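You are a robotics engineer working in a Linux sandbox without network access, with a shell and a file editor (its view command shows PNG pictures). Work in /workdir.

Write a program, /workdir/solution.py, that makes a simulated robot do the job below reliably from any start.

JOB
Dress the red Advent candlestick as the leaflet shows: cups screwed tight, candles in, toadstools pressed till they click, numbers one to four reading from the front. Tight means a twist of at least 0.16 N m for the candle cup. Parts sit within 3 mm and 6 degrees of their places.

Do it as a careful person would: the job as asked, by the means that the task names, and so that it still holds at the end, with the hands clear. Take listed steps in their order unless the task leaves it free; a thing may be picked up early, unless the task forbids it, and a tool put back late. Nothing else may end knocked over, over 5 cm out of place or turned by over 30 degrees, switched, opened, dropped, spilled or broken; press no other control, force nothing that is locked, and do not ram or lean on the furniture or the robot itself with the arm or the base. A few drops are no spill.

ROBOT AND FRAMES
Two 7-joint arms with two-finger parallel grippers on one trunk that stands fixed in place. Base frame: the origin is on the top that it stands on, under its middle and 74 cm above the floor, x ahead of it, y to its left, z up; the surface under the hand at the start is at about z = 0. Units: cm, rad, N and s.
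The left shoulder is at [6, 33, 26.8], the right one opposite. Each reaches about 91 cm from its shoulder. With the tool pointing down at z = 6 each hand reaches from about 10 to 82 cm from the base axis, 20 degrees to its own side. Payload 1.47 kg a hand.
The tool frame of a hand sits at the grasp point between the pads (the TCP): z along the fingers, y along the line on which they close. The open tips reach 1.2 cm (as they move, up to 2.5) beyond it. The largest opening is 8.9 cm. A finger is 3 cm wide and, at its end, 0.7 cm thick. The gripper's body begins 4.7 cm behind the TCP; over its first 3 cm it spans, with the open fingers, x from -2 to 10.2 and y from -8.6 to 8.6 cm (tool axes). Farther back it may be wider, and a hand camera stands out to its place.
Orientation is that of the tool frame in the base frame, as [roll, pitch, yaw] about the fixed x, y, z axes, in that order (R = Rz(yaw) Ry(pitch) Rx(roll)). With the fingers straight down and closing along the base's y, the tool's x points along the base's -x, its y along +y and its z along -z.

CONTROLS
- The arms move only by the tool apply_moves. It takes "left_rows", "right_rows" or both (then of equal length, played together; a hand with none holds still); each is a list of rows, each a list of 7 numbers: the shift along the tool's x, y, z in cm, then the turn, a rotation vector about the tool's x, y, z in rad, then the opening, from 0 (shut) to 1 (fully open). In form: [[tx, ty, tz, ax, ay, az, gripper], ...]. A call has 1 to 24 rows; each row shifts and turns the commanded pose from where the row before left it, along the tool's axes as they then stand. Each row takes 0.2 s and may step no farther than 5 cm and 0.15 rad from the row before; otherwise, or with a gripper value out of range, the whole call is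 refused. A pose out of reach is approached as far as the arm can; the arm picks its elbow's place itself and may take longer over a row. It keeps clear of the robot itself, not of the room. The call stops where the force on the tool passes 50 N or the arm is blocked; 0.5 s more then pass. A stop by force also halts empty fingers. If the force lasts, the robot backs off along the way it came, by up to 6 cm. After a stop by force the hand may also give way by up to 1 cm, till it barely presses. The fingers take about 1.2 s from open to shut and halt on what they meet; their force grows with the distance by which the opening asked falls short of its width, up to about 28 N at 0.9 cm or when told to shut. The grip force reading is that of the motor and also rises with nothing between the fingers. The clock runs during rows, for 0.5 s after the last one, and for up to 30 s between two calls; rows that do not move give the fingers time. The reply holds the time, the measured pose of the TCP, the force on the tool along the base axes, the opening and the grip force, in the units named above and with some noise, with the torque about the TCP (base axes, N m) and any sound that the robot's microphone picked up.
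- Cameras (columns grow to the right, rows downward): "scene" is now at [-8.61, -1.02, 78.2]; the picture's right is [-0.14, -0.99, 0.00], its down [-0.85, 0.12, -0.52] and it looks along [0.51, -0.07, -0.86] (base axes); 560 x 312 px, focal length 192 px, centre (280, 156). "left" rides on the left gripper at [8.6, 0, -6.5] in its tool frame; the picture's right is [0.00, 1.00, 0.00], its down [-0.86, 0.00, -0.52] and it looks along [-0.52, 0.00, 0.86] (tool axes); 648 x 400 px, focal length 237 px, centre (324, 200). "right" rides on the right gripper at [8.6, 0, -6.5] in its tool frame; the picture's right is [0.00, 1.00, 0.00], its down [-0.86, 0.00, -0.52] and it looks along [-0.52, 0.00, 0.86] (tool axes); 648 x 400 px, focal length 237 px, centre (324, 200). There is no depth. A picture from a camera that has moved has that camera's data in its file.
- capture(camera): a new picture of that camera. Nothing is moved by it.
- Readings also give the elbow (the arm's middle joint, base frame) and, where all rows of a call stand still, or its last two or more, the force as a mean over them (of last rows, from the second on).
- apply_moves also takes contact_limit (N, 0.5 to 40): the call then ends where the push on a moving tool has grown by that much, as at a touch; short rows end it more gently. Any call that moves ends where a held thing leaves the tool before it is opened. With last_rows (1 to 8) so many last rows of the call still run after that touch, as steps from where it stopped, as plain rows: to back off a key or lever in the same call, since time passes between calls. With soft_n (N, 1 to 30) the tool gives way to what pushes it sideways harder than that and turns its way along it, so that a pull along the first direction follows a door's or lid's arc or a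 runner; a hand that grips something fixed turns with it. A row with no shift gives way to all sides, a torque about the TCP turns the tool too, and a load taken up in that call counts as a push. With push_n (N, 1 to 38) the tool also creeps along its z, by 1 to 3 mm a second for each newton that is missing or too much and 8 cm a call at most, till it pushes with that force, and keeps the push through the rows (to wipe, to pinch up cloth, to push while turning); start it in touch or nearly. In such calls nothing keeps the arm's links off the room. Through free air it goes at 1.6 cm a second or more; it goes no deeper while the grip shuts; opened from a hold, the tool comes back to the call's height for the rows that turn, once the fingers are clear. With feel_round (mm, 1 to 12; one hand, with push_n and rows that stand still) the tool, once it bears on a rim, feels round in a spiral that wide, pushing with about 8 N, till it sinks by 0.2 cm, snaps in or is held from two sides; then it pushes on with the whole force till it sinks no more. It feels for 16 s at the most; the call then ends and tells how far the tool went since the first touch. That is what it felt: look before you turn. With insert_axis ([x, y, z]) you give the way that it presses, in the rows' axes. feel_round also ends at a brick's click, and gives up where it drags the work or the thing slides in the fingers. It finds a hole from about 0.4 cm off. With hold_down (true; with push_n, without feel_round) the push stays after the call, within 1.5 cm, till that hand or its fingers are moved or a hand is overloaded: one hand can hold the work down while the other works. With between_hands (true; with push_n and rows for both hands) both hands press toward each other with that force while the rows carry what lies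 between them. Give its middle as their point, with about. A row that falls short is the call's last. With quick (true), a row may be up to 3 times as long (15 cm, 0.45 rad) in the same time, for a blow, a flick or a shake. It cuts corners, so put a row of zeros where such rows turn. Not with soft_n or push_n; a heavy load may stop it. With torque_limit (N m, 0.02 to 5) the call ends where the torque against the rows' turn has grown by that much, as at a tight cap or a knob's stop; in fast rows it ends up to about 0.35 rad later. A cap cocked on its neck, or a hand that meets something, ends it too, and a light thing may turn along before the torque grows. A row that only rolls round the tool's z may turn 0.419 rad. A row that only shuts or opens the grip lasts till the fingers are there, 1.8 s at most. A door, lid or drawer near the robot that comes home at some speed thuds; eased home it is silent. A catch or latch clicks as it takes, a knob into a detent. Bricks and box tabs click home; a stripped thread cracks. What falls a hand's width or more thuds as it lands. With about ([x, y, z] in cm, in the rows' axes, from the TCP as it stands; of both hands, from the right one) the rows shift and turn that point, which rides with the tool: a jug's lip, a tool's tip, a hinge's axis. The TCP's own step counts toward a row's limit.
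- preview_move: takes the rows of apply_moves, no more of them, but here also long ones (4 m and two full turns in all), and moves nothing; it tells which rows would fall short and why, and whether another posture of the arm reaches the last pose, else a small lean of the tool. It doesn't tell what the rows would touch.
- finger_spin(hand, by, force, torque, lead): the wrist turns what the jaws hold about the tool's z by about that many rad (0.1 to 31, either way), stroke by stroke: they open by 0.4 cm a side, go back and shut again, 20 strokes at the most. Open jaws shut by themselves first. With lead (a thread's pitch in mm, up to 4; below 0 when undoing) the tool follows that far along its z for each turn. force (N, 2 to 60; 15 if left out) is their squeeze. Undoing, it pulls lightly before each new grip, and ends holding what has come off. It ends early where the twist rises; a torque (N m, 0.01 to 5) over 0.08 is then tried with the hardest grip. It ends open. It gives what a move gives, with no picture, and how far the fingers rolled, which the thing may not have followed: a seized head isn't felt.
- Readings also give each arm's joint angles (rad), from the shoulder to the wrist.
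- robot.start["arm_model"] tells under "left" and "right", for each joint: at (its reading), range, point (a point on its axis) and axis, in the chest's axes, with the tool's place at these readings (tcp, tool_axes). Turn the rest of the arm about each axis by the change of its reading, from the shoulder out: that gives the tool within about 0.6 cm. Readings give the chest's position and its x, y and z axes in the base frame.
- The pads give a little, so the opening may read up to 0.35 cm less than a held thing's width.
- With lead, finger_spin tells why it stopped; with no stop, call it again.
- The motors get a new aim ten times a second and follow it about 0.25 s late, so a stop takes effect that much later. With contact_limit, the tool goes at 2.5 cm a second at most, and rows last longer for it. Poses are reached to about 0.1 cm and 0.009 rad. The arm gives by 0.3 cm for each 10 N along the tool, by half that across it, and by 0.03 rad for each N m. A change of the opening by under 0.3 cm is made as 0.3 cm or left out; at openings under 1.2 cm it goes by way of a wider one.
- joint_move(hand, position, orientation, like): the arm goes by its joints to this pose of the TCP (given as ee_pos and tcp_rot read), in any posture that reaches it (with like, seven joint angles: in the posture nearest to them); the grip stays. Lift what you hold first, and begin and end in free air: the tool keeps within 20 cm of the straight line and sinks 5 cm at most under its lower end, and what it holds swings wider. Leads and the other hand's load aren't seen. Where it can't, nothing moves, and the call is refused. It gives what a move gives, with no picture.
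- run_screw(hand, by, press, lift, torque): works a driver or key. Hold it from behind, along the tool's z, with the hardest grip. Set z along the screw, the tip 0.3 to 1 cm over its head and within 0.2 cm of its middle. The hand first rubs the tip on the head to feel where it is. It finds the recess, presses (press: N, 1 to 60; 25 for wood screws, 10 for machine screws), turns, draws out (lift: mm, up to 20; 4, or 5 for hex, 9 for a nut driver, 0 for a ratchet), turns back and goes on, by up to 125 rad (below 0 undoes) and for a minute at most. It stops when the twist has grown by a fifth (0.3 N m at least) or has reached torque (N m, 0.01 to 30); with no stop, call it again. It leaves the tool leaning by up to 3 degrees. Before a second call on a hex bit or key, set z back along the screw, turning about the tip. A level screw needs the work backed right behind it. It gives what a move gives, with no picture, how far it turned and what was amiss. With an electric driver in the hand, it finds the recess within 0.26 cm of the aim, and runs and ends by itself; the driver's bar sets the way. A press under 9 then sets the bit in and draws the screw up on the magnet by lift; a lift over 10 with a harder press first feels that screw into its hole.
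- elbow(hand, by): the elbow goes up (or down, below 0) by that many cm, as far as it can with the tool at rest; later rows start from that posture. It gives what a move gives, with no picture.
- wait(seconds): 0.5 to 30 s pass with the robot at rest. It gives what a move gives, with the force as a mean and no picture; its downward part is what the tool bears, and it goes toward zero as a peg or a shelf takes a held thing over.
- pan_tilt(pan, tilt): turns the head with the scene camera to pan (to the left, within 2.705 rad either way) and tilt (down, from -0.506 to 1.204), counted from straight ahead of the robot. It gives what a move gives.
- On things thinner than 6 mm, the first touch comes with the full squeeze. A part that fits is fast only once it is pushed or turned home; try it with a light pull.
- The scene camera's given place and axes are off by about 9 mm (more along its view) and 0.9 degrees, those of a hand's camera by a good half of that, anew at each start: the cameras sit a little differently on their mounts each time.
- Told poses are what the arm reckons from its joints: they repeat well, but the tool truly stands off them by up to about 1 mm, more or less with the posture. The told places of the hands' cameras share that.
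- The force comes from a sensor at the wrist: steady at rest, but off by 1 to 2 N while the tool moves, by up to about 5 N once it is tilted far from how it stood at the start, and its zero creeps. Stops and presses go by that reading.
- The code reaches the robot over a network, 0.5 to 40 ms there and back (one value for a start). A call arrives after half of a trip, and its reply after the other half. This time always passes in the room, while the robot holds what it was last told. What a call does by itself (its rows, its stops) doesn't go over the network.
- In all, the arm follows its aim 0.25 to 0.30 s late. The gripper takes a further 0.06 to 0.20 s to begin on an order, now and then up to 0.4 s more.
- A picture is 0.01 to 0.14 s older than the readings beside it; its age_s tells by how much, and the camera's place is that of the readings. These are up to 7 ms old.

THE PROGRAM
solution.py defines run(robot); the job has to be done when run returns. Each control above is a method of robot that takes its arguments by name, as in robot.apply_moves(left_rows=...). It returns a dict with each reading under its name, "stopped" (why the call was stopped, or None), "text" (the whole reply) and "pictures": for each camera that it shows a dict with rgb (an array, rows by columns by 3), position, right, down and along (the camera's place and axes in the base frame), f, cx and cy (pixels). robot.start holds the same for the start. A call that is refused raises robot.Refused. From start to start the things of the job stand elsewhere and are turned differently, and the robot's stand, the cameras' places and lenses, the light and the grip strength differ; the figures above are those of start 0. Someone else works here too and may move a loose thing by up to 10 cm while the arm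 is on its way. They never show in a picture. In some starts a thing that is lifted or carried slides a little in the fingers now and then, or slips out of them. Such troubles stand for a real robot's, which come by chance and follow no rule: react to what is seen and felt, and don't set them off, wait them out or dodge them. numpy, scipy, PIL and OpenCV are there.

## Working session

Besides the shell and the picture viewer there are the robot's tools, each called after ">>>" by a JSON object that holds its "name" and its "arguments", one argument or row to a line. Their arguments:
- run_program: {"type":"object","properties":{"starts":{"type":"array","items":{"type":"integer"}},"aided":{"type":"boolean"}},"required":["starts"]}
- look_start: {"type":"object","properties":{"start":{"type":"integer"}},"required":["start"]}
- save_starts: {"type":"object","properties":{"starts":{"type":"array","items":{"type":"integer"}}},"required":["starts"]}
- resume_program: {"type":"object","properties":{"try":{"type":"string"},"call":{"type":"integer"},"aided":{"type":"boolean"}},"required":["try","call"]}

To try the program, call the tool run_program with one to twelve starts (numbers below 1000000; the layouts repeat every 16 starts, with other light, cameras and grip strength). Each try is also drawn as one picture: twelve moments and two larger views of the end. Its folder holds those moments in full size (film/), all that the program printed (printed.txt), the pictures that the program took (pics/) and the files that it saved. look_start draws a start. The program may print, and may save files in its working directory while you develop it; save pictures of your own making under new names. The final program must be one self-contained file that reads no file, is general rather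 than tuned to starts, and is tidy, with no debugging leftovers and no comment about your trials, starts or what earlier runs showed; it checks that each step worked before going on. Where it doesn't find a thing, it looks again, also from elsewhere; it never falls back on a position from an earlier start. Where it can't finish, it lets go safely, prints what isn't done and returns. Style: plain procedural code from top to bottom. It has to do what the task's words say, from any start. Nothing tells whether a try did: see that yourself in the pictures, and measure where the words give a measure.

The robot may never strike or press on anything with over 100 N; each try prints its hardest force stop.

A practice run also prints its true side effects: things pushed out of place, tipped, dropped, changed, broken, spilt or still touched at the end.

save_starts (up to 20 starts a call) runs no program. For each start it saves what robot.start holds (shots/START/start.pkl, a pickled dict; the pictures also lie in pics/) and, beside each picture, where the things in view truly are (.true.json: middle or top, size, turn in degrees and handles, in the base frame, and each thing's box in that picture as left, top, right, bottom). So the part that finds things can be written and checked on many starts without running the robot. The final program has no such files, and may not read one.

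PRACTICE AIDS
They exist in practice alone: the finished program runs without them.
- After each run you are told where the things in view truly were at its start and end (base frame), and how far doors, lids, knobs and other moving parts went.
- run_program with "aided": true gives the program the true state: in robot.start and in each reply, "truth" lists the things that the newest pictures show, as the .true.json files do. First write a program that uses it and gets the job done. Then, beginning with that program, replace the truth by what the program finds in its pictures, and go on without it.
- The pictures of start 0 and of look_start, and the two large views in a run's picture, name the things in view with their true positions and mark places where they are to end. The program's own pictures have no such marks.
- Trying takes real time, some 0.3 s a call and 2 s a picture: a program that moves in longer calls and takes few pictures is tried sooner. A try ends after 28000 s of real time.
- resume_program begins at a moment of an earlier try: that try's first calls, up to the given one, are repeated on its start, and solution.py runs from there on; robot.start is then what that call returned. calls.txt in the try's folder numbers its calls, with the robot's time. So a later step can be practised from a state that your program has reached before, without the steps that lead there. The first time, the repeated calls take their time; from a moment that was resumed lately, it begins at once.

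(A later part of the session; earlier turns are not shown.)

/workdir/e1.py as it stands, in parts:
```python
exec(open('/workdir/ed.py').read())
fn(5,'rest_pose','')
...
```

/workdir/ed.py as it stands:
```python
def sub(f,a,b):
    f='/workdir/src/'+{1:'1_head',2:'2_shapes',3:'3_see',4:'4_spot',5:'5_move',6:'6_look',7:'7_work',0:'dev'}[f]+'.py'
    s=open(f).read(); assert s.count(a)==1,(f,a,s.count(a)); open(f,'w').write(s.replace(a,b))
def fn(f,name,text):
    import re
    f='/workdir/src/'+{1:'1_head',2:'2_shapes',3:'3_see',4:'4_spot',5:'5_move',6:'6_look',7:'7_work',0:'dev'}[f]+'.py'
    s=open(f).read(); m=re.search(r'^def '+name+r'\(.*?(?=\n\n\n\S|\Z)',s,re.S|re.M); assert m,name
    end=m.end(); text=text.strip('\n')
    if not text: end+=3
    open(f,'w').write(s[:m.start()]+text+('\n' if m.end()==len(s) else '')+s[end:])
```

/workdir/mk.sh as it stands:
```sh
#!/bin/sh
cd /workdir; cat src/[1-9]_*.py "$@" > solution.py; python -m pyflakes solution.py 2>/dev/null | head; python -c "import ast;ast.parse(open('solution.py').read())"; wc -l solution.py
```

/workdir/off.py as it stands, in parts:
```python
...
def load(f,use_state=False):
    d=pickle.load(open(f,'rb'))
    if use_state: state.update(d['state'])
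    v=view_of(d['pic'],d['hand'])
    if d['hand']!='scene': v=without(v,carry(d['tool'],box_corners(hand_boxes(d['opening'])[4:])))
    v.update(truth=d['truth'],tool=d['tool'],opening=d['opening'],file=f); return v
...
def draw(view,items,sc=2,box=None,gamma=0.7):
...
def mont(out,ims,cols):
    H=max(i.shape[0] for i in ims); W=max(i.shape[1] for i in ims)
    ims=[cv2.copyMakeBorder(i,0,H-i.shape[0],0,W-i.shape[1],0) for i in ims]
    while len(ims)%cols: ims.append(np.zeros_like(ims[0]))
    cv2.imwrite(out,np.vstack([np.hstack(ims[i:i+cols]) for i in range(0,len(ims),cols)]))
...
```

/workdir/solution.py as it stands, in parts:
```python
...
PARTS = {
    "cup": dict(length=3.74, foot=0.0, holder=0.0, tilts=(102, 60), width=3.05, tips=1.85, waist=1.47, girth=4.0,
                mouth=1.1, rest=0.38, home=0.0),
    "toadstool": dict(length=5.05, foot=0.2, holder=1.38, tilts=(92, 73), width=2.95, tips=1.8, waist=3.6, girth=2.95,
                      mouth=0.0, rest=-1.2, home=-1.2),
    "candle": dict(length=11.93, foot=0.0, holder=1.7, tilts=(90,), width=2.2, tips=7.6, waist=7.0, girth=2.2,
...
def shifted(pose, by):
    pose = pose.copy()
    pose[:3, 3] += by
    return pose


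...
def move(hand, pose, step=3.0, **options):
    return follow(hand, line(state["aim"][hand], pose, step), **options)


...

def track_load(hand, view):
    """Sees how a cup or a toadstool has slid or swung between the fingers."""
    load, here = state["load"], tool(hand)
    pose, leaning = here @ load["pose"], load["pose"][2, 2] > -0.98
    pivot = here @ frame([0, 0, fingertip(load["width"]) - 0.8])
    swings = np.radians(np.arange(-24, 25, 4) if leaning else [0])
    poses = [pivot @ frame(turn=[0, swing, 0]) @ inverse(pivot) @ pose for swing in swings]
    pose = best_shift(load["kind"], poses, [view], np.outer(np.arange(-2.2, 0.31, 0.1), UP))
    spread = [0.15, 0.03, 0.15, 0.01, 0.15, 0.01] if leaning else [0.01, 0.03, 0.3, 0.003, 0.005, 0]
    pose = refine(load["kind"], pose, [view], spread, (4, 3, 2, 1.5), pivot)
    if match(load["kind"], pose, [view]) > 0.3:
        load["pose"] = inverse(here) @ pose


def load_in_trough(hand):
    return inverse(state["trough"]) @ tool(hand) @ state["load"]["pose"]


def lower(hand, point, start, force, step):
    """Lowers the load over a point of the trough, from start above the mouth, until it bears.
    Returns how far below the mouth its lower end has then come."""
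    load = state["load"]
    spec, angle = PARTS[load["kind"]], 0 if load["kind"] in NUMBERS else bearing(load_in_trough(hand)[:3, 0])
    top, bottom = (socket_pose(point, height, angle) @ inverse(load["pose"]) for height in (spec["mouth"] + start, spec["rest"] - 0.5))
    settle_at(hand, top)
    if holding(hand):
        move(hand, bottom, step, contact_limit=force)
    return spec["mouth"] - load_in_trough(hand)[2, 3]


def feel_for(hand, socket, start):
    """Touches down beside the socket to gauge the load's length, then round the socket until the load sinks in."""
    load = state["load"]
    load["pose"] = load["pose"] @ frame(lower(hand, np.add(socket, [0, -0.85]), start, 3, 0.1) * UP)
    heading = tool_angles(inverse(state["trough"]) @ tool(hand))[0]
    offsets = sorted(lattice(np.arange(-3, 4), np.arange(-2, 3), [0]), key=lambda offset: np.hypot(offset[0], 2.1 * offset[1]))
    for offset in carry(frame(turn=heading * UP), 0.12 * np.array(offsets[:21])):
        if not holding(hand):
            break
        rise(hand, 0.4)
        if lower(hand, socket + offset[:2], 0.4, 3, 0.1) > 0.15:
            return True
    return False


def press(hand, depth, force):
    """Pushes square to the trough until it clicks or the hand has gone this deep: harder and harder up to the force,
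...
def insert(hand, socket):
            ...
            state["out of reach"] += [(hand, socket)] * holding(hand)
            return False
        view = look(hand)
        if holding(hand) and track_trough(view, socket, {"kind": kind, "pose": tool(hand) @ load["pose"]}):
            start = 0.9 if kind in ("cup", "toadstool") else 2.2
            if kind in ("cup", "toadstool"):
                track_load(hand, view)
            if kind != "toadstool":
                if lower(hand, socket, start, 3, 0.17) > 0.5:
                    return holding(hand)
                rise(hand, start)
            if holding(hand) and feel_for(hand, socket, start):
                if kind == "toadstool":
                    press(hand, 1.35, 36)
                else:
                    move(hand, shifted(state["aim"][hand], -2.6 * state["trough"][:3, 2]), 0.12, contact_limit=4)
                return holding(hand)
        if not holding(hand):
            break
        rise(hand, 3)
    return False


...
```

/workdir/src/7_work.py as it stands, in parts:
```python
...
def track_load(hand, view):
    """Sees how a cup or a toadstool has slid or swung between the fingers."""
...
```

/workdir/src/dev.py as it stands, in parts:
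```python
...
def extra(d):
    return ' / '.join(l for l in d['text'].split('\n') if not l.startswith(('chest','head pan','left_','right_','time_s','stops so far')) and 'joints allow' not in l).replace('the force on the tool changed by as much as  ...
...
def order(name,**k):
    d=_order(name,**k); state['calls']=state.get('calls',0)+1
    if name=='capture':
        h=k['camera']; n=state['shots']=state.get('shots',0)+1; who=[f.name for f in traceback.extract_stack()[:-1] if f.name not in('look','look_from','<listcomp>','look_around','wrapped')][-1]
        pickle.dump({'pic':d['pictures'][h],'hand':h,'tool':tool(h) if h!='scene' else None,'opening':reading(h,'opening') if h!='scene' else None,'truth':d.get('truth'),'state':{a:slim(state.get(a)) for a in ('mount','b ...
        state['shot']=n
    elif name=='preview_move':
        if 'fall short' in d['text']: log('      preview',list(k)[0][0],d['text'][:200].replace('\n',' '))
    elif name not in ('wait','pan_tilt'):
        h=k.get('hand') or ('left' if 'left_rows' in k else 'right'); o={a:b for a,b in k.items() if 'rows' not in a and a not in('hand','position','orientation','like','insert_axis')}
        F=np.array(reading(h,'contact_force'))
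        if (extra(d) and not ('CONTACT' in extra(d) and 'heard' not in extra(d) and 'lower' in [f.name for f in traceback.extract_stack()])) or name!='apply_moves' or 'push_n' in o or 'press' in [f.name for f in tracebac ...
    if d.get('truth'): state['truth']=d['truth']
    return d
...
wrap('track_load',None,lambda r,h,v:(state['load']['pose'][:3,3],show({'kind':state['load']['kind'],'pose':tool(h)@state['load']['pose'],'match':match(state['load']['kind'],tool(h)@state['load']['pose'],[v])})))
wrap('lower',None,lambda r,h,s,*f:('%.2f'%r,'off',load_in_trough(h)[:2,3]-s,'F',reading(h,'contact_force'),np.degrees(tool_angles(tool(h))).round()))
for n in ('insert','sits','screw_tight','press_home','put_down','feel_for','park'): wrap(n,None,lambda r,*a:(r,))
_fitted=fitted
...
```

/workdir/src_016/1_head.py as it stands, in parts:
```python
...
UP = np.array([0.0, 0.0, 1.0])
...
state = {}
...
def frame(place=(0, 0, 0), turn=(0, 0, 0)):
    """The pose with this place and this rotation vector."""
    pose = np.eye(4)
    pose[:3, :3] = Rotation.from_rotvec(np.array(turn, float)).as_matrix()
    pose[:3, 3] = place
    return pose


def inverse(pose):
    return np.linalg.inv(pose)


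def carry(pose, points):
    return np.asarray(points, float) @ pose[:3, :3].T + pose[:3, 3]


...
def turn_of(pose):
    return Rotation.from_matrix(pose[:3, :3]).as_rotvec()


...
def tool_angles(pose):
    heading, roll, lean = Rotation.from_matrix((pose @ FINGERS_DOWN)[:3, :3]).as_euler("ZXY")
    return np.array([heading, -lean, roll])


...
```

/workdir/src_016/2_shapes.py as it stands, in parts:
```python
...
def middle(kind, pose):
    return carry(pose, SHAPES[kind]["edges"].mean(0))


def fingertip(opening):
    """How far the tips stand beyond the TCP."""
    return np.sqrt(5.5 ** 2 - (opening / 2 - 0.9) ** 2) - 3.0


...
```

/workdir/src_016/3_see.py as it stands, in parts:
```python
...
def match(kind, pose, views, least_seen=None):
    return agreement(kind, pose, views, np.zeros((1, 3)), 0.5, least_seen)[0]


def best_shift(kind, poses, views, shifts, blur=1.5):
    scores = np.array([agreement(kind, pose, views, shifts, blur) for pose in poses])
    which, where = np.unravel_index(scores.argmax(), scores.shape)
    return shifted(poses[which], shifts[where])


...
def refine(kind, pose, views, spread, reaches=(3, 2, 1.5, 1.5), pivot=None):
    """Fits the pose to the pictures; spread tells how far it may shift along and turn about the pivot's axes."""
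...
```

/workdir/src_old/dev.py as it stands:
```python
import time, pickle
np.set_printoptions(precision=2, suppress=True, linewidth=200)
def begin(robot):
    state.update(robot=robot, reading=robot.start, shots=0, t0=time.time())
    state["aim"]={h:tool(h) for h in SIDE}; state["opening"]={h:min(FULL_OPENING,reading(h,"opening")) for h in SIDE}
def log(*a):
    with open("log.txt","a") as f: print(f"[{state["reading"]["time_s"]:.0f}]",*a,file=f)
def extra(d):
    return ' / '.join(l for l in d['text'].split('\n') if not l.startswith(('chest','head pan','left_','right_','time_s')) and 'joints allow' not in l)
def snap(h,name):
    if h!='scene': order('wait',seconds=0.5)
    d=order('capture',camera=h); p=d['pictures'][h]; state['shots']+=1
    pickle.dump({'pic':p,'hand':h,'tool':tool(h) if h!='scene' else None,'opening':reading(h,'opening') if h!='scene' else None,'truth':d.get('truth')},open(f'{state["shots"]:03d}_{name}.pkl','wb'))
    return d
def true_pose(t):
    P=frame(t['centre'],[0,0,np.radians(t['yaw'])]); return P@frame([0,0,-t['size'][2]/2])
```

```bash
cd /workdir && cat off.py pv.py; sed -n 1,209p src/3_see.py; ls runs/019_start44/*.pkl | sed -n 28,42p
```

```text
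import glob,pickle,time,sys,os
for f in sorted(glob.glob('/workdir/src/[1-9]_*.py')): exec(open(f).read())
np.set_printoptions(precision=2,suppress=True,linewidth=200)
def load(f,use_state=False):
    d=pickle.load(open(f,'rb'))
    if use_state: state.update(d['state'])
    v=view_of(d['pic'],d['hand'])
    if d['hand']!='scene': v=without(v,carry(d['tool'],box_corners(hand_boxes(d['opening'])[4:])))
    v.update(truth=d['truth'],tool=d['tool'],opening=d['opening'],file=f); return v
def loads(run,pat,use_state=True): return [load(f,use_state) for f in sorted(glob.glob(f'/workdir/runs/{run}/*{pat}*.pkl'))]
def reset(): state['mount']={k:np.eye(4) for k in ('left','right','scene')}
def kind_of(t): return {'candle cup':'cup','advent candle':'candle','wooden toadstool':'toadstool'}.get(t['name'],t['name'].replace(' sign',''))
def true_pose(t): return frame(t['centre'],[0,0,np.radians(t['yaw'])])@frame([0,0,-t['size'][2]/2])
def draw(view,items,sc=2,box=None,gamma=0.7):
    im=(255*(view['rgb']/255)**gamma).astype(np.uint8)[...,::-1].copy(); im[view['open']<.5]//=2; im[view['open']<.5]+=np.uint8([60,0,0])
    im=cv2.resize(im,None,fx=sc,fy=sc,interpolation=cv2.INTER_CUBIC)
    for it in items:
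        p,_=outline(it[0],it[1],view)
        for q in project(view,p): cv2.circle(im,tuple(np.int32(np.round(((q+.5)*sc-.5)))),0 if sc<4 else 1,(255,255,0),-1)
    if box is not None:
        c=project(view,box[0]); im=cv2.getRectSubPix(im,(box[1]*sc,box[1]*sc),tuple(map(float,c*sc)))
    return np.ascontiguousarray(im[::-1,::-1]) if view['camera']!='scene' else im
def mont(out,ims,cols):
    H=max(i.shape[0] for i in ims); W=max(i.shape[1] for i in ims)
    ims=[cv2.copyMakeBorder(i,0,H-i.shape[0],0,W-i.shape[1],0) for i in ims]
    while len(ims)%cols: ims.append(np.zeros_like(ims[0]))
    cv2.imwrite(out,np.vstack([np.hstack(ims[i:i+cols]) for i in range(0,len(ims),cols)]))
reset()
import sys,cv2,pickle,numpy as np
# pv.py out cols scale [x0 y0 x1 y1] files(.pkl)  - upright pictures
a=sys.argv[1:]; out=a[0]; cols=int(a[1]); sc=float(a[2]); a=a[3:]; box=None
if a[0].lstrip('-').isdigit(): box=list(map(int,a[:4])); a=a[4:]
ims=[]
for f in a:
    im=pickle.load(open(f,'rb'))['pic']['rgb'][...,::-1]
    if im.shape[1]==648: im=im[::-1,::-1]
    if box: im=im[box[1]:box[3],box[0]:box[2]]
    im=cv2.resize(np.ascontiguousarray(im),None,fx=sc,fy=sc,interpolation=cv2.INTER_CUBIC if sc>1 else cv2.INTER_AREA)
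    cv2.putText(im,f.split('start')[-1][:-4],(3,im.shape[0]-5),0,0.4,(0,255,255),1); ims.append(im)
H=max(i.shape[0] for i in ims); W=max(i.shape[1] for i in ims)
ims=[cv2.copyMakeBorder(i,0,H-i.shape[0],0,W-i.shape[1],0) for i in ims]
while len(ims)%cols: ims.append(np.zeros_like(ims[0]))
cv2.imwrite(out,np.vstack([np.hstack(ims[i:i+cols]) for i in range(0,len(ims),cols)]))


# ---------------------------------------------------------------- pictures

def view_of(picture, name):
    """A picture with its field of edges: their doubled direction, at a length that stays below 1."""
    rgb = picture["rgb"].astype(np.float32)
    told = np.eye(4)
    told[:3] = np.column_stack([picture[key] for key in ("right", "down", "along", "position")])
    light = np.log(cv2.GaussianBlur(rgb, (0, 0), 0.7) + 14)
    slope = (cv2.Sobel(light, -1, 1, 0) + 1j * cv2.Sobel(light, -1, 0, 1)) / 8
    doubled = (slope ** 2).sum(2)
    doubled /= abs(doubled) + 0.045 ** 2
    return {"camera": name, "told": told, "f": picture["f"], "centre": np.array([picture["cx"], picture["cy"]]) - 0.5,
            "rgb": rgb, "field": np.dstack([doubled.real, doubled.imag]).astype(np.float32),
            "open": np.ones(rgb.shape[:2], np.float32), "blurred": {}}


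def without(view, clouds):
    """The view with the patches left out that these clouds of points cover."""
    free = np.ones_like(view["open"])
    for points in clouds:
        cv2.fillConvexPoly(free, cv2.convexHull(np.int32(project(view, points).clip(-3000, 3000))), 0)
    free = cv2.erode(free, np.ones((5, 5)))
    return {**view, "open": view["open"] * free, "field": view["field"] * free[..., None], "blurred": {}}


def camera(view):
    return view["told"] @ state["mount"][view["camera"]]


def project(view, points):
    local = carry(inverse(camera(view)), points)
    return view["f"] * local[..., :2] / np.maximum(local[..., 2:], 0.5) + view["centre"]


def on_level(view, pixels, height):
    """Where the rays through the pixels meet a level plane."""
    eye = camera(view)
    rays = np.insert((pixels - view["centre"]) / view["f"], 2, 1, axis=-1) @ eye[:3, :3].T
    return eye[:3, 3] + rays * (height - eye[2, 3]) / rays[..., 2:]


def sample(image, pixels):
    if not pixels.size:
        return np.zeros(pixels.shape[:2] + image.shape[2:], image.dtype)
    return cv2.remap(image, pixels.astype(np.float32), None, cv2.INTER_LINEAR)


# ---------------------------------------------------------------- matching outlines

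def over(name, half, points):
    return (abs(carry(inverse(state[name]), points)[..., :2]) < half).all(-1)


def ground(points):
    """The height of the table, the board or the trough under these points."""
    moss = points[..., 2] - carry(inverse(state["trough"]), points)[..., 2]
    return np.where(over("trough", TROUGH_HALF, points), moss, BOARD_TOP * over("board", BOARD_HALF, points))


def hidden_below(kind, pose):
    """The height up to which a standing part is hidden by its holder or by the trough."""
    if kind not in PARTS or not upright(pose):
        return -np.inf
    return max(BOARD_TOP + PARTS[kind]["holder"], ground(pose[:3, 3])) - 0.05


def outline(kind, pose, view):
    """The points of a thing that show as edges, and the direction across the edge at each."""
    shape, eye = SHAPES[kind], carry(inverse(pose), camera(view)[:3, 3])
    points = shape["edges"]
    across = unit(np.cross(eye - points, shape["tangents"]))
    if "skin" in shape:
        grazing = abs((unit(eye - shape["skin"]) * shape["normals"]).sum(1)) < 0.066
        points, across = np.r_[points, shape["skin"][grazing]], np.r_[across, shape["normals"][grazing]]
    shown = carry(pose, points)[:, 2] > hidden_below(kind, pose)
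    if "section" in shape:
        x, y, z = (points[:, None] + unit(eye - points)[:, None] * np.geomspace(0.12, 6, 30)[:, None]).T
        x, y = (np.hypot(x, y), 0) if "skin" in shape else (x, y)
        shown &= ~(sample(shape["section"], on_stencil(np.dstack([x, z]))) & (abs(y) < shape.get("half", 1) - 0.02)).any(0)
    return carry(pose, points[shown]), across[shown] @ pose[:3, :3].T


def agreement(kind, pose, views, shifts, blur, least_seen=None):
    """For each shift of the pose, the share of the outline that lies along edges in the pictures."""
    total, seen = np.zeros(len(shifts)), np.zeros(len(shifts))
    for view in views:
        points, across = outline(kind, shifted(pose, shifts.mean(0)), view)
        if not len(points):
            continue
        if blur not in view["blurred"]:
            view["blurred"][blur] = np.dstack([cv2.GaussianBlur(view["field"], (0, 0), blur), view["open"]])
        pick = slice(None, None, 1 + int(len(points) * blur / 120))
        found = sample(view["blurred"][blur], project(view, points[pick] + (shifts - shifts.mean(0))[:, None]))
        x, y = unit(across[pick] @ camera(view)[:3, :2]).T
        total += (found[..., 0] * (x * x - y * y) + found[..., 1] * 2 * x * y).mean(1)
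        seen += found[..., 2].mean(1)
    return total / np.maximum(seen, (least_seen or (0.35 if kind == "trough" else 0.55)) * len(views))


def match(kind, pose, views, least_seen=None):
    return agreement(kind, pose, views, np.zeros((1, 3)), 0.5, least_seen)[0]


def best_shift(kind, poses, views, shifts, blur=1.5):
    scores = np.array([agreement(kind, pose, views, shifts, blur) for pose in poses])
    which, where = np.unravel_index(scores.argmax(), scores.shape)
    return shifted(poses[which], shifts[where])


def gaps(kind, pose, view, reach):
    """Outline points that have an edge within reach pixels: place, pixels per cm of shift, and gap in pixels."""
    points, across = outline(kind, pose, view)
    eye = camera(view)
    flat = across @ eye[:3, :2]
    steps = np.arange(-reach - 1.5, reach + 1.51, 0.25)
    pixels = project(view, points)[:, None] + steps[:, None] * unit(flat)[:, None]
    colours = sample(view["rgb"], pixels)
    change = gaussian_filter1d(colours, 2.5, axis=1, order=1) * 4 / (colours.mean((1, 2), keepdims=True) + 12)
    change = change[..., 1] - change[..., 0] if kind == "trough" else np.linalg.norm(change, axis=2)
    before, here, after = change[:, 5:-7], change[:, 6:-6], change[:, 7:-5]
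    peaks = np.where((here >= before) & (here > after), here, 0) / (1 + (steps[6:-6] / reach) ** 2)
    rows, best = np.arange(len(points)), peaks.argmax(1)
    a, b, c = before[rows, best], here[rows, best], after[rows, best]
    gap = steps[6:-6][best] + 0.125 * (a - c) / np.minimum(a - 2 * b + c, -1e-6)
    good = (peaks[rows, best] > 0.035) & (sample(view["open"], pixels).min(1) > 0.99)
    scale = view["f"] / np.maximum((points - eye[:3, 3]) @ eye[:3, 2], 0.5) / np.linalg.norm(flat, axis=1)
    return points[good], (across * scale[:, None])[good], gap[good]


def slopes(points, across, pivot):
    """How the gaps change with a shift and a turn about the pivot, in the pivot's axes."""
    return np.column_stack([across @ pivot[:3, :3], np.cross(points - pivot[:3, 3], across) @ pivot[:3, :3]])


def solve(slope, gap, reach, drift, spread):
    """A robust least squares step; drift is the way gone so far and spread what is likely of it."""
    step, firmness = np.zeros(len(spread)), 1 / np.maximum(spread, 1e-5) ** 2
    for _ in range(4):
        weighted = slope.T / (1 + ((gap - slope @ step) / max(0.45, reach / 4)) ** 2)
        step = np.linalg.solve(weighted @ slope + np.diag(firmness), weighted @ gap - firmness * drift)
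    return step


def refine(kind, pose, views, spread, reaches=(3, 2, 1.5, 1.5), pivot=None):
    """Fits the pose to the pictures; spread tells how far it may shift along and turn about the pivot's axes."""
    drift = np.zeros(6)
    pivot = frame(middle(kind, pose)) if pivot is None else pivot
    for reach in reaches:
        points, across, gap = (np.concatenate(a) for a in zip(*[gaps(kind, pose, v, reach) for v in views]))
        step = solve(slopes(points, across, pivot), gap, reach, drift, np.array(spread))
        pose, drift = pivot @ frame(step[:3], step[3:]) @ inverse(pivot) @ pose, drift + step
    return pose


# ---------------------------------------------------------------- finding the trough and the board

def trough_in(view):
    poses = [frame([34, 0, BOARD_TOP + TROUGH_HEIGHT], a * UP) for a in np.radians(np.arange(0, 360, 3))]
    return best_shift("trough", poses, [view], grid(24, 0.8))


def board_in(view, trough):
    poses = [frame([*trough[:2, 3], BOARD_TOP], a * UP) for a in np.radians(np.arange(-10, 10.1, 1))]
    return best_shift("board", poses, [view], grid(28, 0.7))


def trough_near(rough, view, reach, degrees, depths=(0,)):
    """The trough's pose in one picture: within reach of the rough one, turned by one of the degrees."""
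    poses = [shifted(rough, depth * camera(view)[:3, 2]) @ frame(turn=a * UP) for a in np.radians(degrees) for depth in depths]
    pose = best_shift("trough", poses, [view], grid(reach, 0.3), 2.5)
    return refine("trough", pose, [view], [2, 2, 2, 0.1, 0.1, 0.1], (8, 6, 4, 3, 2, 1.5))


def height_over_board(trough):
    """How far the trough's bottom, where it is over the board, would hang above it."""
    bottom = carry(inverse(state["board"]) @ trough, lattice(np.linspace(-17, 17, 35), range(-5, 6), [-TROUGH_HEIGHT]))
    over = (abs(bottom[:, :2]) < BOARD_HALF).all(1)
    return bottom[over, 2].min() if over.any() else bottom[:, 2].min() + BOARD_TOP


def calibrate(hand, views, rough):
    """Finds the trough, and how the hand's camera sits on its mount, in pictures taken from several sides."""
    either_way = [a + half for a in range(-4, 5, 2) for half in (0, 180)]
    fits = [(trough_near(rough, view, 4.5, either_way, np.arange(-3, 3.1)), view) for view in views]
    pose = max(fits, key=lambda fit: match("trough", fit[0], [fit[1]]))[0]
    marks = []
    for fit, view in fits:
        if match("trough", fit, [view]) > 0.6 and fit[:3, 0] @ pose[:3, 0] > 0:
            points, across, gap = gaps("trough", fit, view, 2)
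            ray = unit(points + across * (gap / (across ** 2).sum(1))[:, None] - camera(view)[:3, 3])
            plane = unit(across - ray * (across * ray).sum(1, keepdims=True))
            marks.append((view, carry(inverse(fit), points), plane @ camera(view)[:3, :3]))
    if len(marks) < 3:
        return None
    drift, spread = np.zeros(12), np.array([5, 5, 0.002, 0.1, 0.1, 0.5, 1, 1, 1, 0.02, 0.02, 0.02])
    for reach in (30, 8, 2, 2, 2, 2):
        pose = raised(pose, -height_over_board(pose))
        rows, gap = [], []
        for view, local, plane in marks:
            eye, points = camera(view), carry(pose, local)
            across = plane @ eye[:3, :3].T * view["f"] / np.linalg.norm(points - eye[:3, 3], axis=1, keepdims=True)
            rows.append(np.column_stack([slopes(points, across, pose), -slopes(points, across, eye)]))
            gap.append(((eye[:3, 3] - points) * across).sum(1))
        step = solve(np.concatenate(rows), np.concatenate(gap), reach, drift, spread)
        pose, drift = pose @ frame(step[:3], step[3:6]), drift + step
        state["mount"][hand] = state["mount"][hand] @ frame(step[6:9], step[9:])
    return pose
runs/019_start44/028_survey_left.pkl
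runs/019_start44/029_survey_left.pkl
runs/019_start44/030_pick_left.pkl
runs/019_start44/031_insert_left.pkl
runs/019_start44/032_insert_left.pkl
runs/019_start44/033_insert_left.pkl
runs/019_start44/034_survey_left.pkl
runs/019_start44/035_survey_left.pkl
runs/019_start44/036_survey_left.pkl
runs/019_start44/037_survey_left.pkl
runs/019_start44/038_pick_left.pkl
runs/019_start44/039_insert_left.pkl
runs/019_start44/040_sits_left.pkl
```

```bash
cd /workdir && cat > t20.py <<'EOF'
exec(open('off.py').read())
ims=[]
for f in ['019_start44/031_insert_left','019_start44/032_insert_left','019_start44/033_insert_left','019_start44/039_insert_left','019_start36/035_insert_right','019_start36/036_insert_right','019_start43/031_insert_left']:
    v=load('runs/'+f+'.pkl',True); L=state['load']; hand=v['camera']
    tool=lambda h: v['tool']
    p0=v['tool']@L['pose']; track_load(hand,v); p1=v['tool']@L['pose']
    t=min([t for t in v['truth'] if 'toad' in t['name']],key=lambda t:np.linalg.norm(t['centre']-p1[:3,3]))
    print(f,np.degrees(tool_angles(v['tool'])).round(),L['pose'][:3,3],'swing',np.degrees(turn_of(inverse(p0)@p1)),match('toadstool',p0,[v]),match('toadstool',p1,[v]),t['tilt'],inverse(v['tool'])[:3,:3]@(t['centre']-carry(p1,2.52*UP)),t['size'])
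    ims.append(draw(v,[('toadstool',p1)],3,(middle('toadstool',p1),130)))
mont('v/a.png',ims,4)
EOF
python t20.py
```

```text
019_start44/031_insert_left [54. 34.  0.] [0.99 0.01 5.01] swing [-10.19  -0.3    0.03] 0.5789468117308885 0.5818488984832471 2 [ 0.07  0.   -0.09] [3.0, 3.0, 5.0]
019_start44/032_insert_left [174.  24.  -0.] [0.84 0.   5.11] swing [-3.13 -0.13 -0.02] 0.4884070841616872 0.6132964054935441 14 [ 0.1   0.01 -0.1 ] [3.0, 3.0, 5.0]
019_start44/033_insert_left [ 9. 21.  0.] [1.27 0.02 4.76] swing [ 8.8  -0.01 -0.02] 0.5445978320001331 0.7932171854562 17 [ 0.02 -0.04 -0.05] [3.0, 3.0, 5.0]
019_start44/039_insert_left [98. 17. -0.] [0.38 0.02 5.38] swing [ 0.87 -0.27  0.02] 0.5500397545187468 0.6867473427347524 1 [0.04 0.   0.06] [3.0, 3.0, 5.0]
019_start36/035_insert_right [-101.   44.    1.] [1.52 0.02 4.43] swing [-4.14 -0.32 -0.  ] 0.5743380314121016 0.7395639161969446 3 [ 0.29  0.02 -0.06] [3.0, 3.0, 5.0]
019_start36/036_insert_right [-101.   39.    0.] [1.62 0.01 4.31] swing [ 3.03 -0.09 -0.07] 0.6182644201187802 0.6808816733305866 8 [ 0.3   0.01 -0.07] [3.0, 3.0, 5.0]
019_start43/031_insert_left [-152.   44.    1.] [ 1.64 -0.01  4.29] swing [-3.51  0.21 -0.01] 0.5962445517129943 0.6658795917862682 3 [ 0.18 -0.04  0.01] [3.0, 3.0, 5.0]
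```

View /workdir/v/a.png

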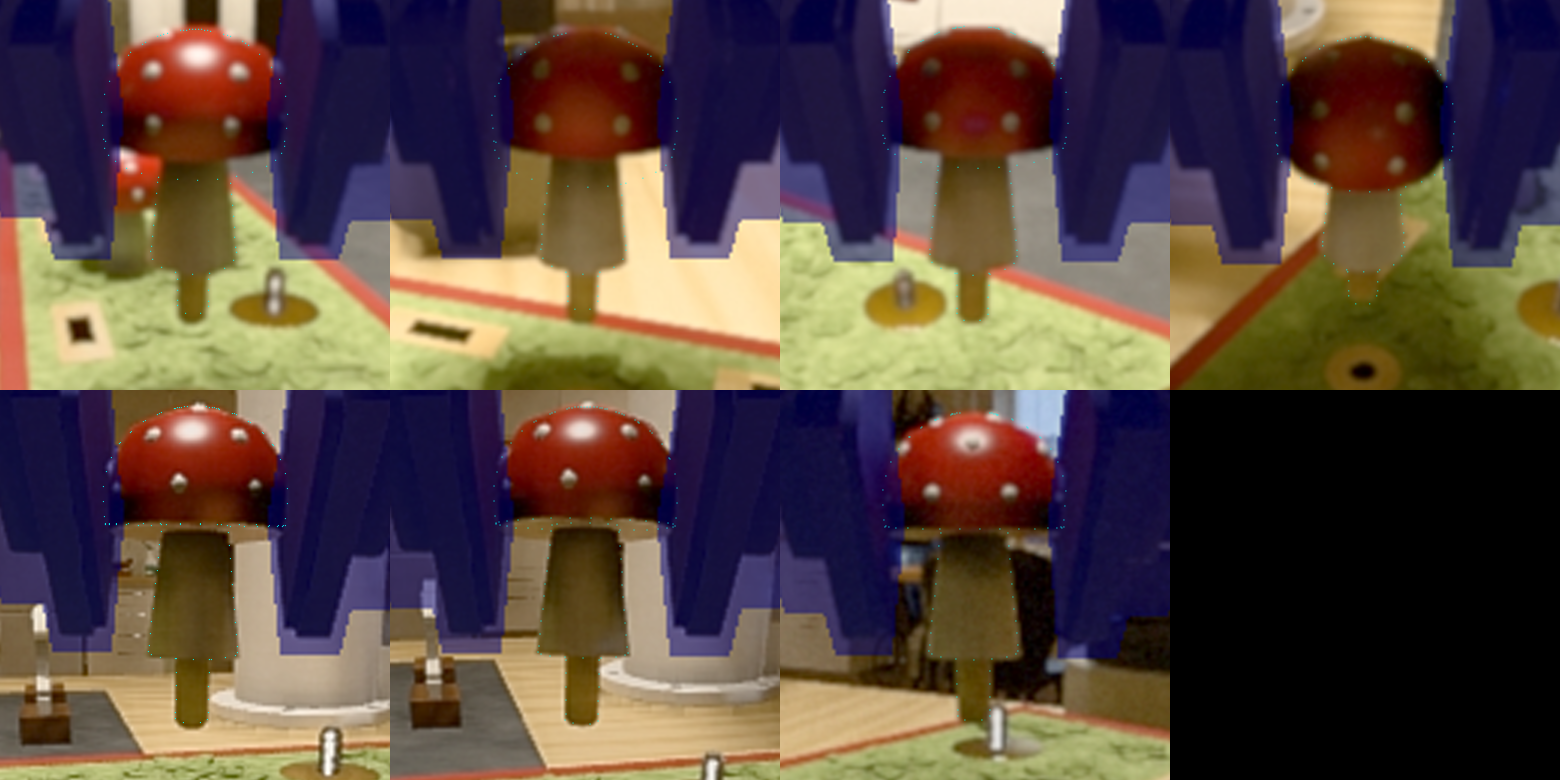

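```bash
cd /workdir && cat > t21.py <<'EOF'
exec(open('off.py').read())
fs=[f for f in sorted(glob.glob('runs/01[3-9]*/*insert*.pkl')) if (lambda L: L and L['kind']=='toadstool' and L['pose'][2,2]>-0.98)(pickle.load(open(f,'rb'))['state']['load'])]
for f in fs:
    v=load(f,True); L=state['load']; hand=v['camera']; here=v['tool']
    pose=here@L['pose']; pivot=here@frame([0,0,fingertip(L['width'])-0.8])
    t=min([t for t in v['truth'] if 'toad' in t['name']],key=lambda t:np.linalg.norm(t['centre']-pose[:3,3]))
    print(f,'lean',np.degrees(tool_angles(here))[1].round(),'truetilt',t['tilt'],'prior tilt',round(np.degrees(np.arccos(pose[2,2])),1),'prior err',inverse(here)[:3,:3]@(t['centre']-carry(pose,2.52*UP)))
    out=[]
    for sw in range(-24,25,4):
        p=pivot@frame(turn=[0,np.radians(sw),0])@inverse(pivot)@pose
        p=best_shift('toadstool',[p],[v],np.outer(np.arange(-2.2,0.31,0.1),UP))
        p=refine('toadstool',p,[v],[0.15,0.03,0.15,0.01,0.002,0.01],(4,3,2,1.5),pivot)
        out.append((match('toadstool',p,[v]),sw,inverse(here)[:3,:3]@(t['centre']-carry(p,2.52*UP))))
    print('   ',' '.join(f'{s}:{m:.2f}' for m,s,_ in out),' best err',max(out,key=lambda o:o[0])[2],' zero err',out[6][2])
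EOF
python t21.py
```

```text
runs/014_start41/042_insert_right.pkl lean 34.0 truetilt 3 prior tilt 1.1 prior err [-0.    0.01 -0.06]
    -24:0.59 -20:0.58 -16:0.66 -12:0.68 -8:0.68 -4:0.69 0:0.71 4:0.58 8:0.48 12:0.37 16:0.40 20:0.38 24:0.36  best err [-0.02  0.03 -0.09]  zero err [-0.02  0.03 -0.09]
runs/014_start41/043_insert_right.pkl lean 33.0 truetilt 5 prior tilt 0.8 prior err [-0.01  0.06 -0.05]
    -24:0.56 -20:0.60 -16:0.72 -12:0.70 -8:0.75 -4:0.78 0:0.81 4:0.82 8:0.64 12:0.44 16:0.51 20:0.51 24:0.42  best err [ 0.05  0.05 -0.07]  zero err [ 0.08  0.05 -0.09]
runs/016_start32/037_insert_right.pkl lean 34.0 truetilt 3 prior tilt 0.2 prior err [-0.11  0.06 -0.28]
    -24:0.63 -20:0.66 -16:0.70 -12:0.68 -8:0.72 -4:0.74 0:0.78 4:0.60 8:0.57 12:0.50 16:0.47 20:0.39 24:0.34  best err [ 0.05  0.08 -0.14]  zero err [ 0.05  0.08 -0.14]
runs/016_start36/047_insert_right.pkl lean 18.0 truetilt 1 prior tilt 0.3 prior err [0.03 0.07 0.02]
    -24:0.20 -20:0.40 -16:0.47 -12:0.49 -8:0.52 -4:0.61 0:0.69 4:0.52 8:0.42 12:0.42 16:0.37 20:0.35 24:0.32  best err [-0.03  0.08  0.11]  zero err [-0.03  0.08  0.11]
runs/016_start41/042_insert_right.pkl lean 34.0 truetilt 4 prior tilt 1.1 prior err [0.05 0.02 0.25]
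    -24:0.63 -20:0.67 -16:0.73 -12:0.68 -8:0.69 -4:0.76 0:0.79 4:0.72 8:0.60 12:0.43 16:0.44 20:0.42 24:0.41  best err [0.   0.02 0.01]  zero err [0.   0.02 0.01]
runs/016_start41/043_insert_right.pkl lean 26.0 truetilt 12 prior tilt 1.0 prior err [ 0.35 -0.06  0.25]
    -24:0.39 -20:0.50 -16:0.51 -12:0.67 -8:0.75 -4:0.78 0:0.79 4:0.75 8:0.79 12:0.74 16:0.68 20:0.50 24:0.55  best err [ 0.06  0.   -0.05]  zero err [ 0.06  0.   -0.05]
runs/019_start36/035_insert_right.pkl lean 44.0 truetilt 3 prior tilt 0.6 prior err [ 0.17  0.02 -0.01]
    -24:0.53 -20:0.65 -16:0.72 -12:0.75 -8:0.72 -4:0.73 0:0.60 4:0.59 8:0.53 12:0.42 16:0.34 20:0.39 24:0.40  best err [0.15 0.02 0.  ]  zero err [0.14 0.02 0.04]
runs/019_start36/036_insert_right.pkl lean 39.0 truetilt 8 prior tilt 0.7 prior err [ 0.29 -0.   -0.11]
    -24:0.55 -20:0.45 -16:0.65 -12:0.74 -8:0.72 -4:0.74 0:0.69 4:0.67 8:0.71 12:0.65 16:0.58 20:0.52 24:0.49  best err [ 0.41  0.01 -0.15]  zero err [ 0.32  0.   -0.09]
runs/019_start43/031_insert_left.pkl lean 44.0 truetilt 3 prior tilt 0.8 prior err [ 0.12 -0.04 -0.11]
    -24:0.50 -20:0.56 -16:0.54 -12:0.51 -8:0.57 -4:0.65 0:0.64 4:0.48 8:0.47 12:0.50 16:0.43 20:0.36 24:0.38  best err [ 0.18 -0.04  0.01]  zero err [ 0.1  -0.04  0.06]
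runs/019_start44/031_insert_left.pkl lean 34.0 truetilt 2 prior tilt 0.4 prior err [ 0.05  0.01 -0.09]
    -24:0.40 -20:0.50 -16:0.58 -12:0.55 -8:0.59 -4:0.57 0:0.61 4:0.58 8:0.46 12:0.34 16:0.39 20:0.45 24:0.33  best err [ 0.08  0.   -0.13]  zero err [ 0.08  0.   -0.13]
runs/019_start44/032_insert_left.pkl lean 24.0 truetilt 14 prior tilt 0.3 prior err [ 0.13 -0.    0.04]
    -24:0.42 -20:0.36 -16:0.46 -12:0.56 -8:0.61 -4:0.61 0:0.64 4:0.66 8:0.65 12:0.73 16:0.61 20:0.55 24:0.48  best err [ 0.13  0.01 -0.16]  zero err [ 0.12  0.01 -0.14]
runs/019_start44/033_insert_left.pkl lean 21.0 truetilt 17 prior tilt 0.4 prior err [ 0.18 -0.03 -0.02]
    -24:0.47 -20:0.48 -16:0.48 -12:0.63 -8:0.66 -4:0.69 0:0.73 4:0.79 8:0.79 12:0.86 16:0.85 20:0.76 24:0.65  best err [ 0.09 -0.04 -0.1 ]  zero err [ 0.12 -0.04 -0.1 ]
runs/019_start44/039_insert_left.pkl lean 17.0 truetilt 1 prior tilt 0.2 prior err [-0.11  0.02  0.12]
    -24:0.33 -20:0.38 -16:0.47 -12:0.43 -8:0.50 -4:0.59 0:0.69 4:0.60 8:0.58 12:0.52 16:0.43 20:0.37 24:0.32  best err [ 0.06 -0.    0.05]  zero err [ 0.06 -0.    0.05]
```

```bash
cd /workdir && cat > e2.py <<'EOF'
exec(open('/workdir/ed.py').read())
fn(7,'track_load','''
def track_load(hand, view):
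    """Sees how far a cup or a toadstool has slid between the fingers."""
    load, here = state["load"], tool(hand)
    pose = best_shift(load["kind"], [here @ load["pose"]], [view], np.outer(np.arange(-2.2, 0.31, 0.1), UP))
    spread = [0.01, 0.03, 0.3, 0.003, 0.005, 0] if load["pose"][2, 2] < -0.98 else [0.1, 0.03, 0.1, 0.01, 0.005, 0.01]
    pose = refine(load["kind"], pose, [view], spread, (4, 3, 2, 1.5), here)
    if match(load["kind"], pose, [view]) > 0.3:
        load["pose"] = inverse(here) @ pose
''')
fn(7,'load_in_trough','''
def load_in_trough(hand):
    return inverse(state["trough"]) @ tool(hand) @ state["load"]["pose"]


def depth_of_load(hand):
    """How far below the socket's mouth the load's lower end has come."""
    return PARTS[state["load"]["kind"]]["mouth"] - load_in_trough(hand)[2, 3]
''')
sub(7,'''until it bears.
    Returns how far below the mouth its lower end has then come."""''','''until it bears. Returns its depth."""''')
sub(7,'''    return spec["mouth"] - load_in_trough(hand)[2, 3]
''','''    return depth_of_load(hand)
''')
sub(7,'''def lower(hand, point, start, force, step):''','''def lower(hand, point, start, step):''')
sub(7,'''move(hand, bottom, step, contact_limit=force)''','''move(hand, bottom, step, contact_limit=3)''')
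sub(7,'''[0, -0.85]), start, 3, 0.1)''','''[0, -0.85]), start, 0.1)''')
sub(7,'''        if lower(hand, socket + offset[:2], 0.4, 3, 0.1) > 0.15:
            return True
''','''        if lower(hand, socket + offset[:2], 0.4, 0.1) > 0.08:
            onward = shifted(state["aim"][hand], -2.6 * state["trough"][:3, 2])
            move(hand, onward, 0.12, contact_limit=9 if load["kind"] == "toadstool" else 4)
            if depth_of_load(hand) > 0.35:
                return True
''')
sub(7,'''lower(hand, socket, start, 3, 0.17)''','''lower(hand, socket, start, 0.17)''')
sub(7,'''                    press(hand, 1.35, 36)
                else:
                    move(hand, shifted(state["aim"][hand], -2.6 * state["trough"][:3, 2]), 0.12, contact_limit=4)
''','''                    press(hand, 1.6 - depth_of_load(hand), 36)
''')
sub(0,"or 'press' in [f.name for f in traceback.extract_stack()] or","or")
sub(0,"or np.linalg.norm(F)>6:","or np.linalg.norm(F)>(25 if 'press' in [f.name for f in traceback.extract_stack()] else 6):")
sub(0,"if (extra(d) and not","if name=='joint_move' and not extra(d): pass\n        elif (extra(d) and not")
sub(0,"'put_down','feel_for','park')","'put_down','feel_for')")
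EOF
python e2.py && ./mk.sh src/dev.py && sed -n '/^def track_load/,/^def stands_in/p' solution.py
```

```text
1365 solution.py
def track_load(hand, view):
    """Sees how far a cup or a toadstool has slid between the fingers."""
    load, here = state["load"], tool(hand)
    pose = best_shift(load["kind"], [here @ load["pose"]], [view], np.outer(np.arange(-2.2, 0.31, 0.1), UP))
    spread = [0.01, 0.03, 0.3, 0.003, 0.005, 0] if load["pose"][2, 2] < -0.98 else [0.1, 0.03, 0.1, 0.01, 0.005, 0.01]
    pose = refine(load["kind"], pose, [view], spread, (4, 3, 2, 1.5), here)
    if match(load["kind"], pose, [view]) > 0.3:
        load["pose"] = inverse(here) @ pose


def load_in_trough(hand):
    return inverse(state["trough"]) @ tool(hand) @ state["load"]["pose"]


def depth_of_load(hand):
    """How far below the socket's mouth the load's lower end has come."""
    return PARTS[state["load"]["kind"]]["mouth"] - load_in_trough(hand)[2, 3]


def lower(hand, point, start, step):
    """Lowers the load over a point of the trough, from start above the mouth, until it bears. Returns its depth."""
    load = state["load"]
    spec, angle = PARTS[load["kind"]], 0 if load["kind"] in NUMBERS else bearing(load_in_trough(hand)[:3, 0])
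    top, bottom = (socket_pose(point, height, angle) @ inverse(load["pose"]) for height in (spec["mouth"] + start, spec["rest"] - 0.5))
    settle_at(hand, top)
    if holding(hand):
        move(hand, bottom, step, contact_limit=3)
    return depth_of_load(hand)


def feel_for(hand, socket, start):
    """Touches down beside the socket to gauge the load's length, then round the socket until the load sinks in."""
    load = state["load"]
    load["pose"] = load["pose"] @ frame(lower(hand, np.add(socket, [0, -0.85]), start, 0.1) * UP)
    heading = tool_angles(inverse(state["trough"]) @ tool(hand))[0]
    offsets = sorted(lattice(np.arange(-3, 4), np.arange(-2, 3), [0]), key=lambda offset: np.hypot(offset[0], 2.1 * offset[1]))
    for offset in carry(frame(turn=heading * UP), 0.12 * np.array(offsets[:21])):
        if not holding(hand):
            break
        rise(hand, 0.4)
        if lower(hand, socket + offset[:2], 0.4, 0.1) > 0.08:
            onward = shifted(state["aim"][hand], -2.6 * state["trough"][:3, 2])
            move(hand, onward, 0.12, contact_limit=9 if load["kind"] == "toadstool" else 4)
            if depth_of_load(hand) > 0.35:
                return True
    return False


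def press(hand, depth, force):
    """Pushes square to the trough until it clicks or the hand has gone this deep: harder and harder up to the force,
    then with a wiggle. The arm gives under the load, which is steered against."""
    start, up, unloaded = tool(hand), state["trough"][:3, 2], np.array(reading(hand, "contact_force"))
    aim, aside, wiggle = state["aim"][hand], np.zeros(2), list(circle(0, 0, 0.4, 10)) * 2
    for _ in range(50):
        push, sunk = (reading(hand, "contact_force") - unloaded) @ up, (start - tool(hand))[:3, 3] @ up
        if state["clicked"] or sunk > depth or not wiggle:
            break
        if push > force - 5:
            aside = wiggle.pop()
        miss = inverse(tool(hand)) @ shifted(start, state["trough"][:3, :3] @ [*aside, -sunk])
        onward = shifted(aim @ frame(0.6 * miss[:3, 3], 0.6 * turn_of(miss)), -up * min(0.015 * (force - push), 0.12))
        stopped = order("apply_moves", **{hand + "_rows": rows_through(aim, [onward], state["opening"][hand])})["stopped"]
        aim = tool(hand) if stopped else onward
    state["aim"][hand] = aim
    move(hand, shifted(start, -up * ((start - tool(hand))[:3, 3] @ up)), 0.4)


def insert(hand, socket):
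    """Carries the load to the socket and sets it in. Tells whether it went in; the fingers stay shut."""
    load = state["load"]
    kind, spec = load["kind"], PARTS[load["kind"]]
    state["clicked"] = False
    for attempt in range(3):
        goals = [pose for score, pose in placings(hand, socket, load, obstacles()) if score > NO_ROOM]
        above = spec["mouth"] - spec["rest"] + (2 if kind == "toadstool" else 2.6) + attempt
        if go(hand, goals[3 * attempt:] + goals[:3 * attempt], above) is None:
            state["out of reach"] += [(hand, socket)] * holding(hand)
            return False
        view = look(hand)
        if holding(hand) and track_trough(view, socket, {"kind": kind, "pose": tool(hand) @ load["pose"]}):
            start = 0.9 if kind in ("cup", "toadstool") else 2.2
            if kind in ("cup", "toadstool"):
                track_load(hand, view)
            if kind != "toadstool":
                if lower(hand, socket, start, 0.17) > 0.5:
                    return holding(hand)
                rise(hand, start)
            if holding(hand) and feel_for(hand, socket, start):
                if kind == "toadstool":
                    press(hand, 1.6 - depth_of_load(hand), 36)
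                return holding(hand)
        if not holding(hand):
            break
        rise(hand, 3)
    return False


def stands_in(kind, socket, views):
```

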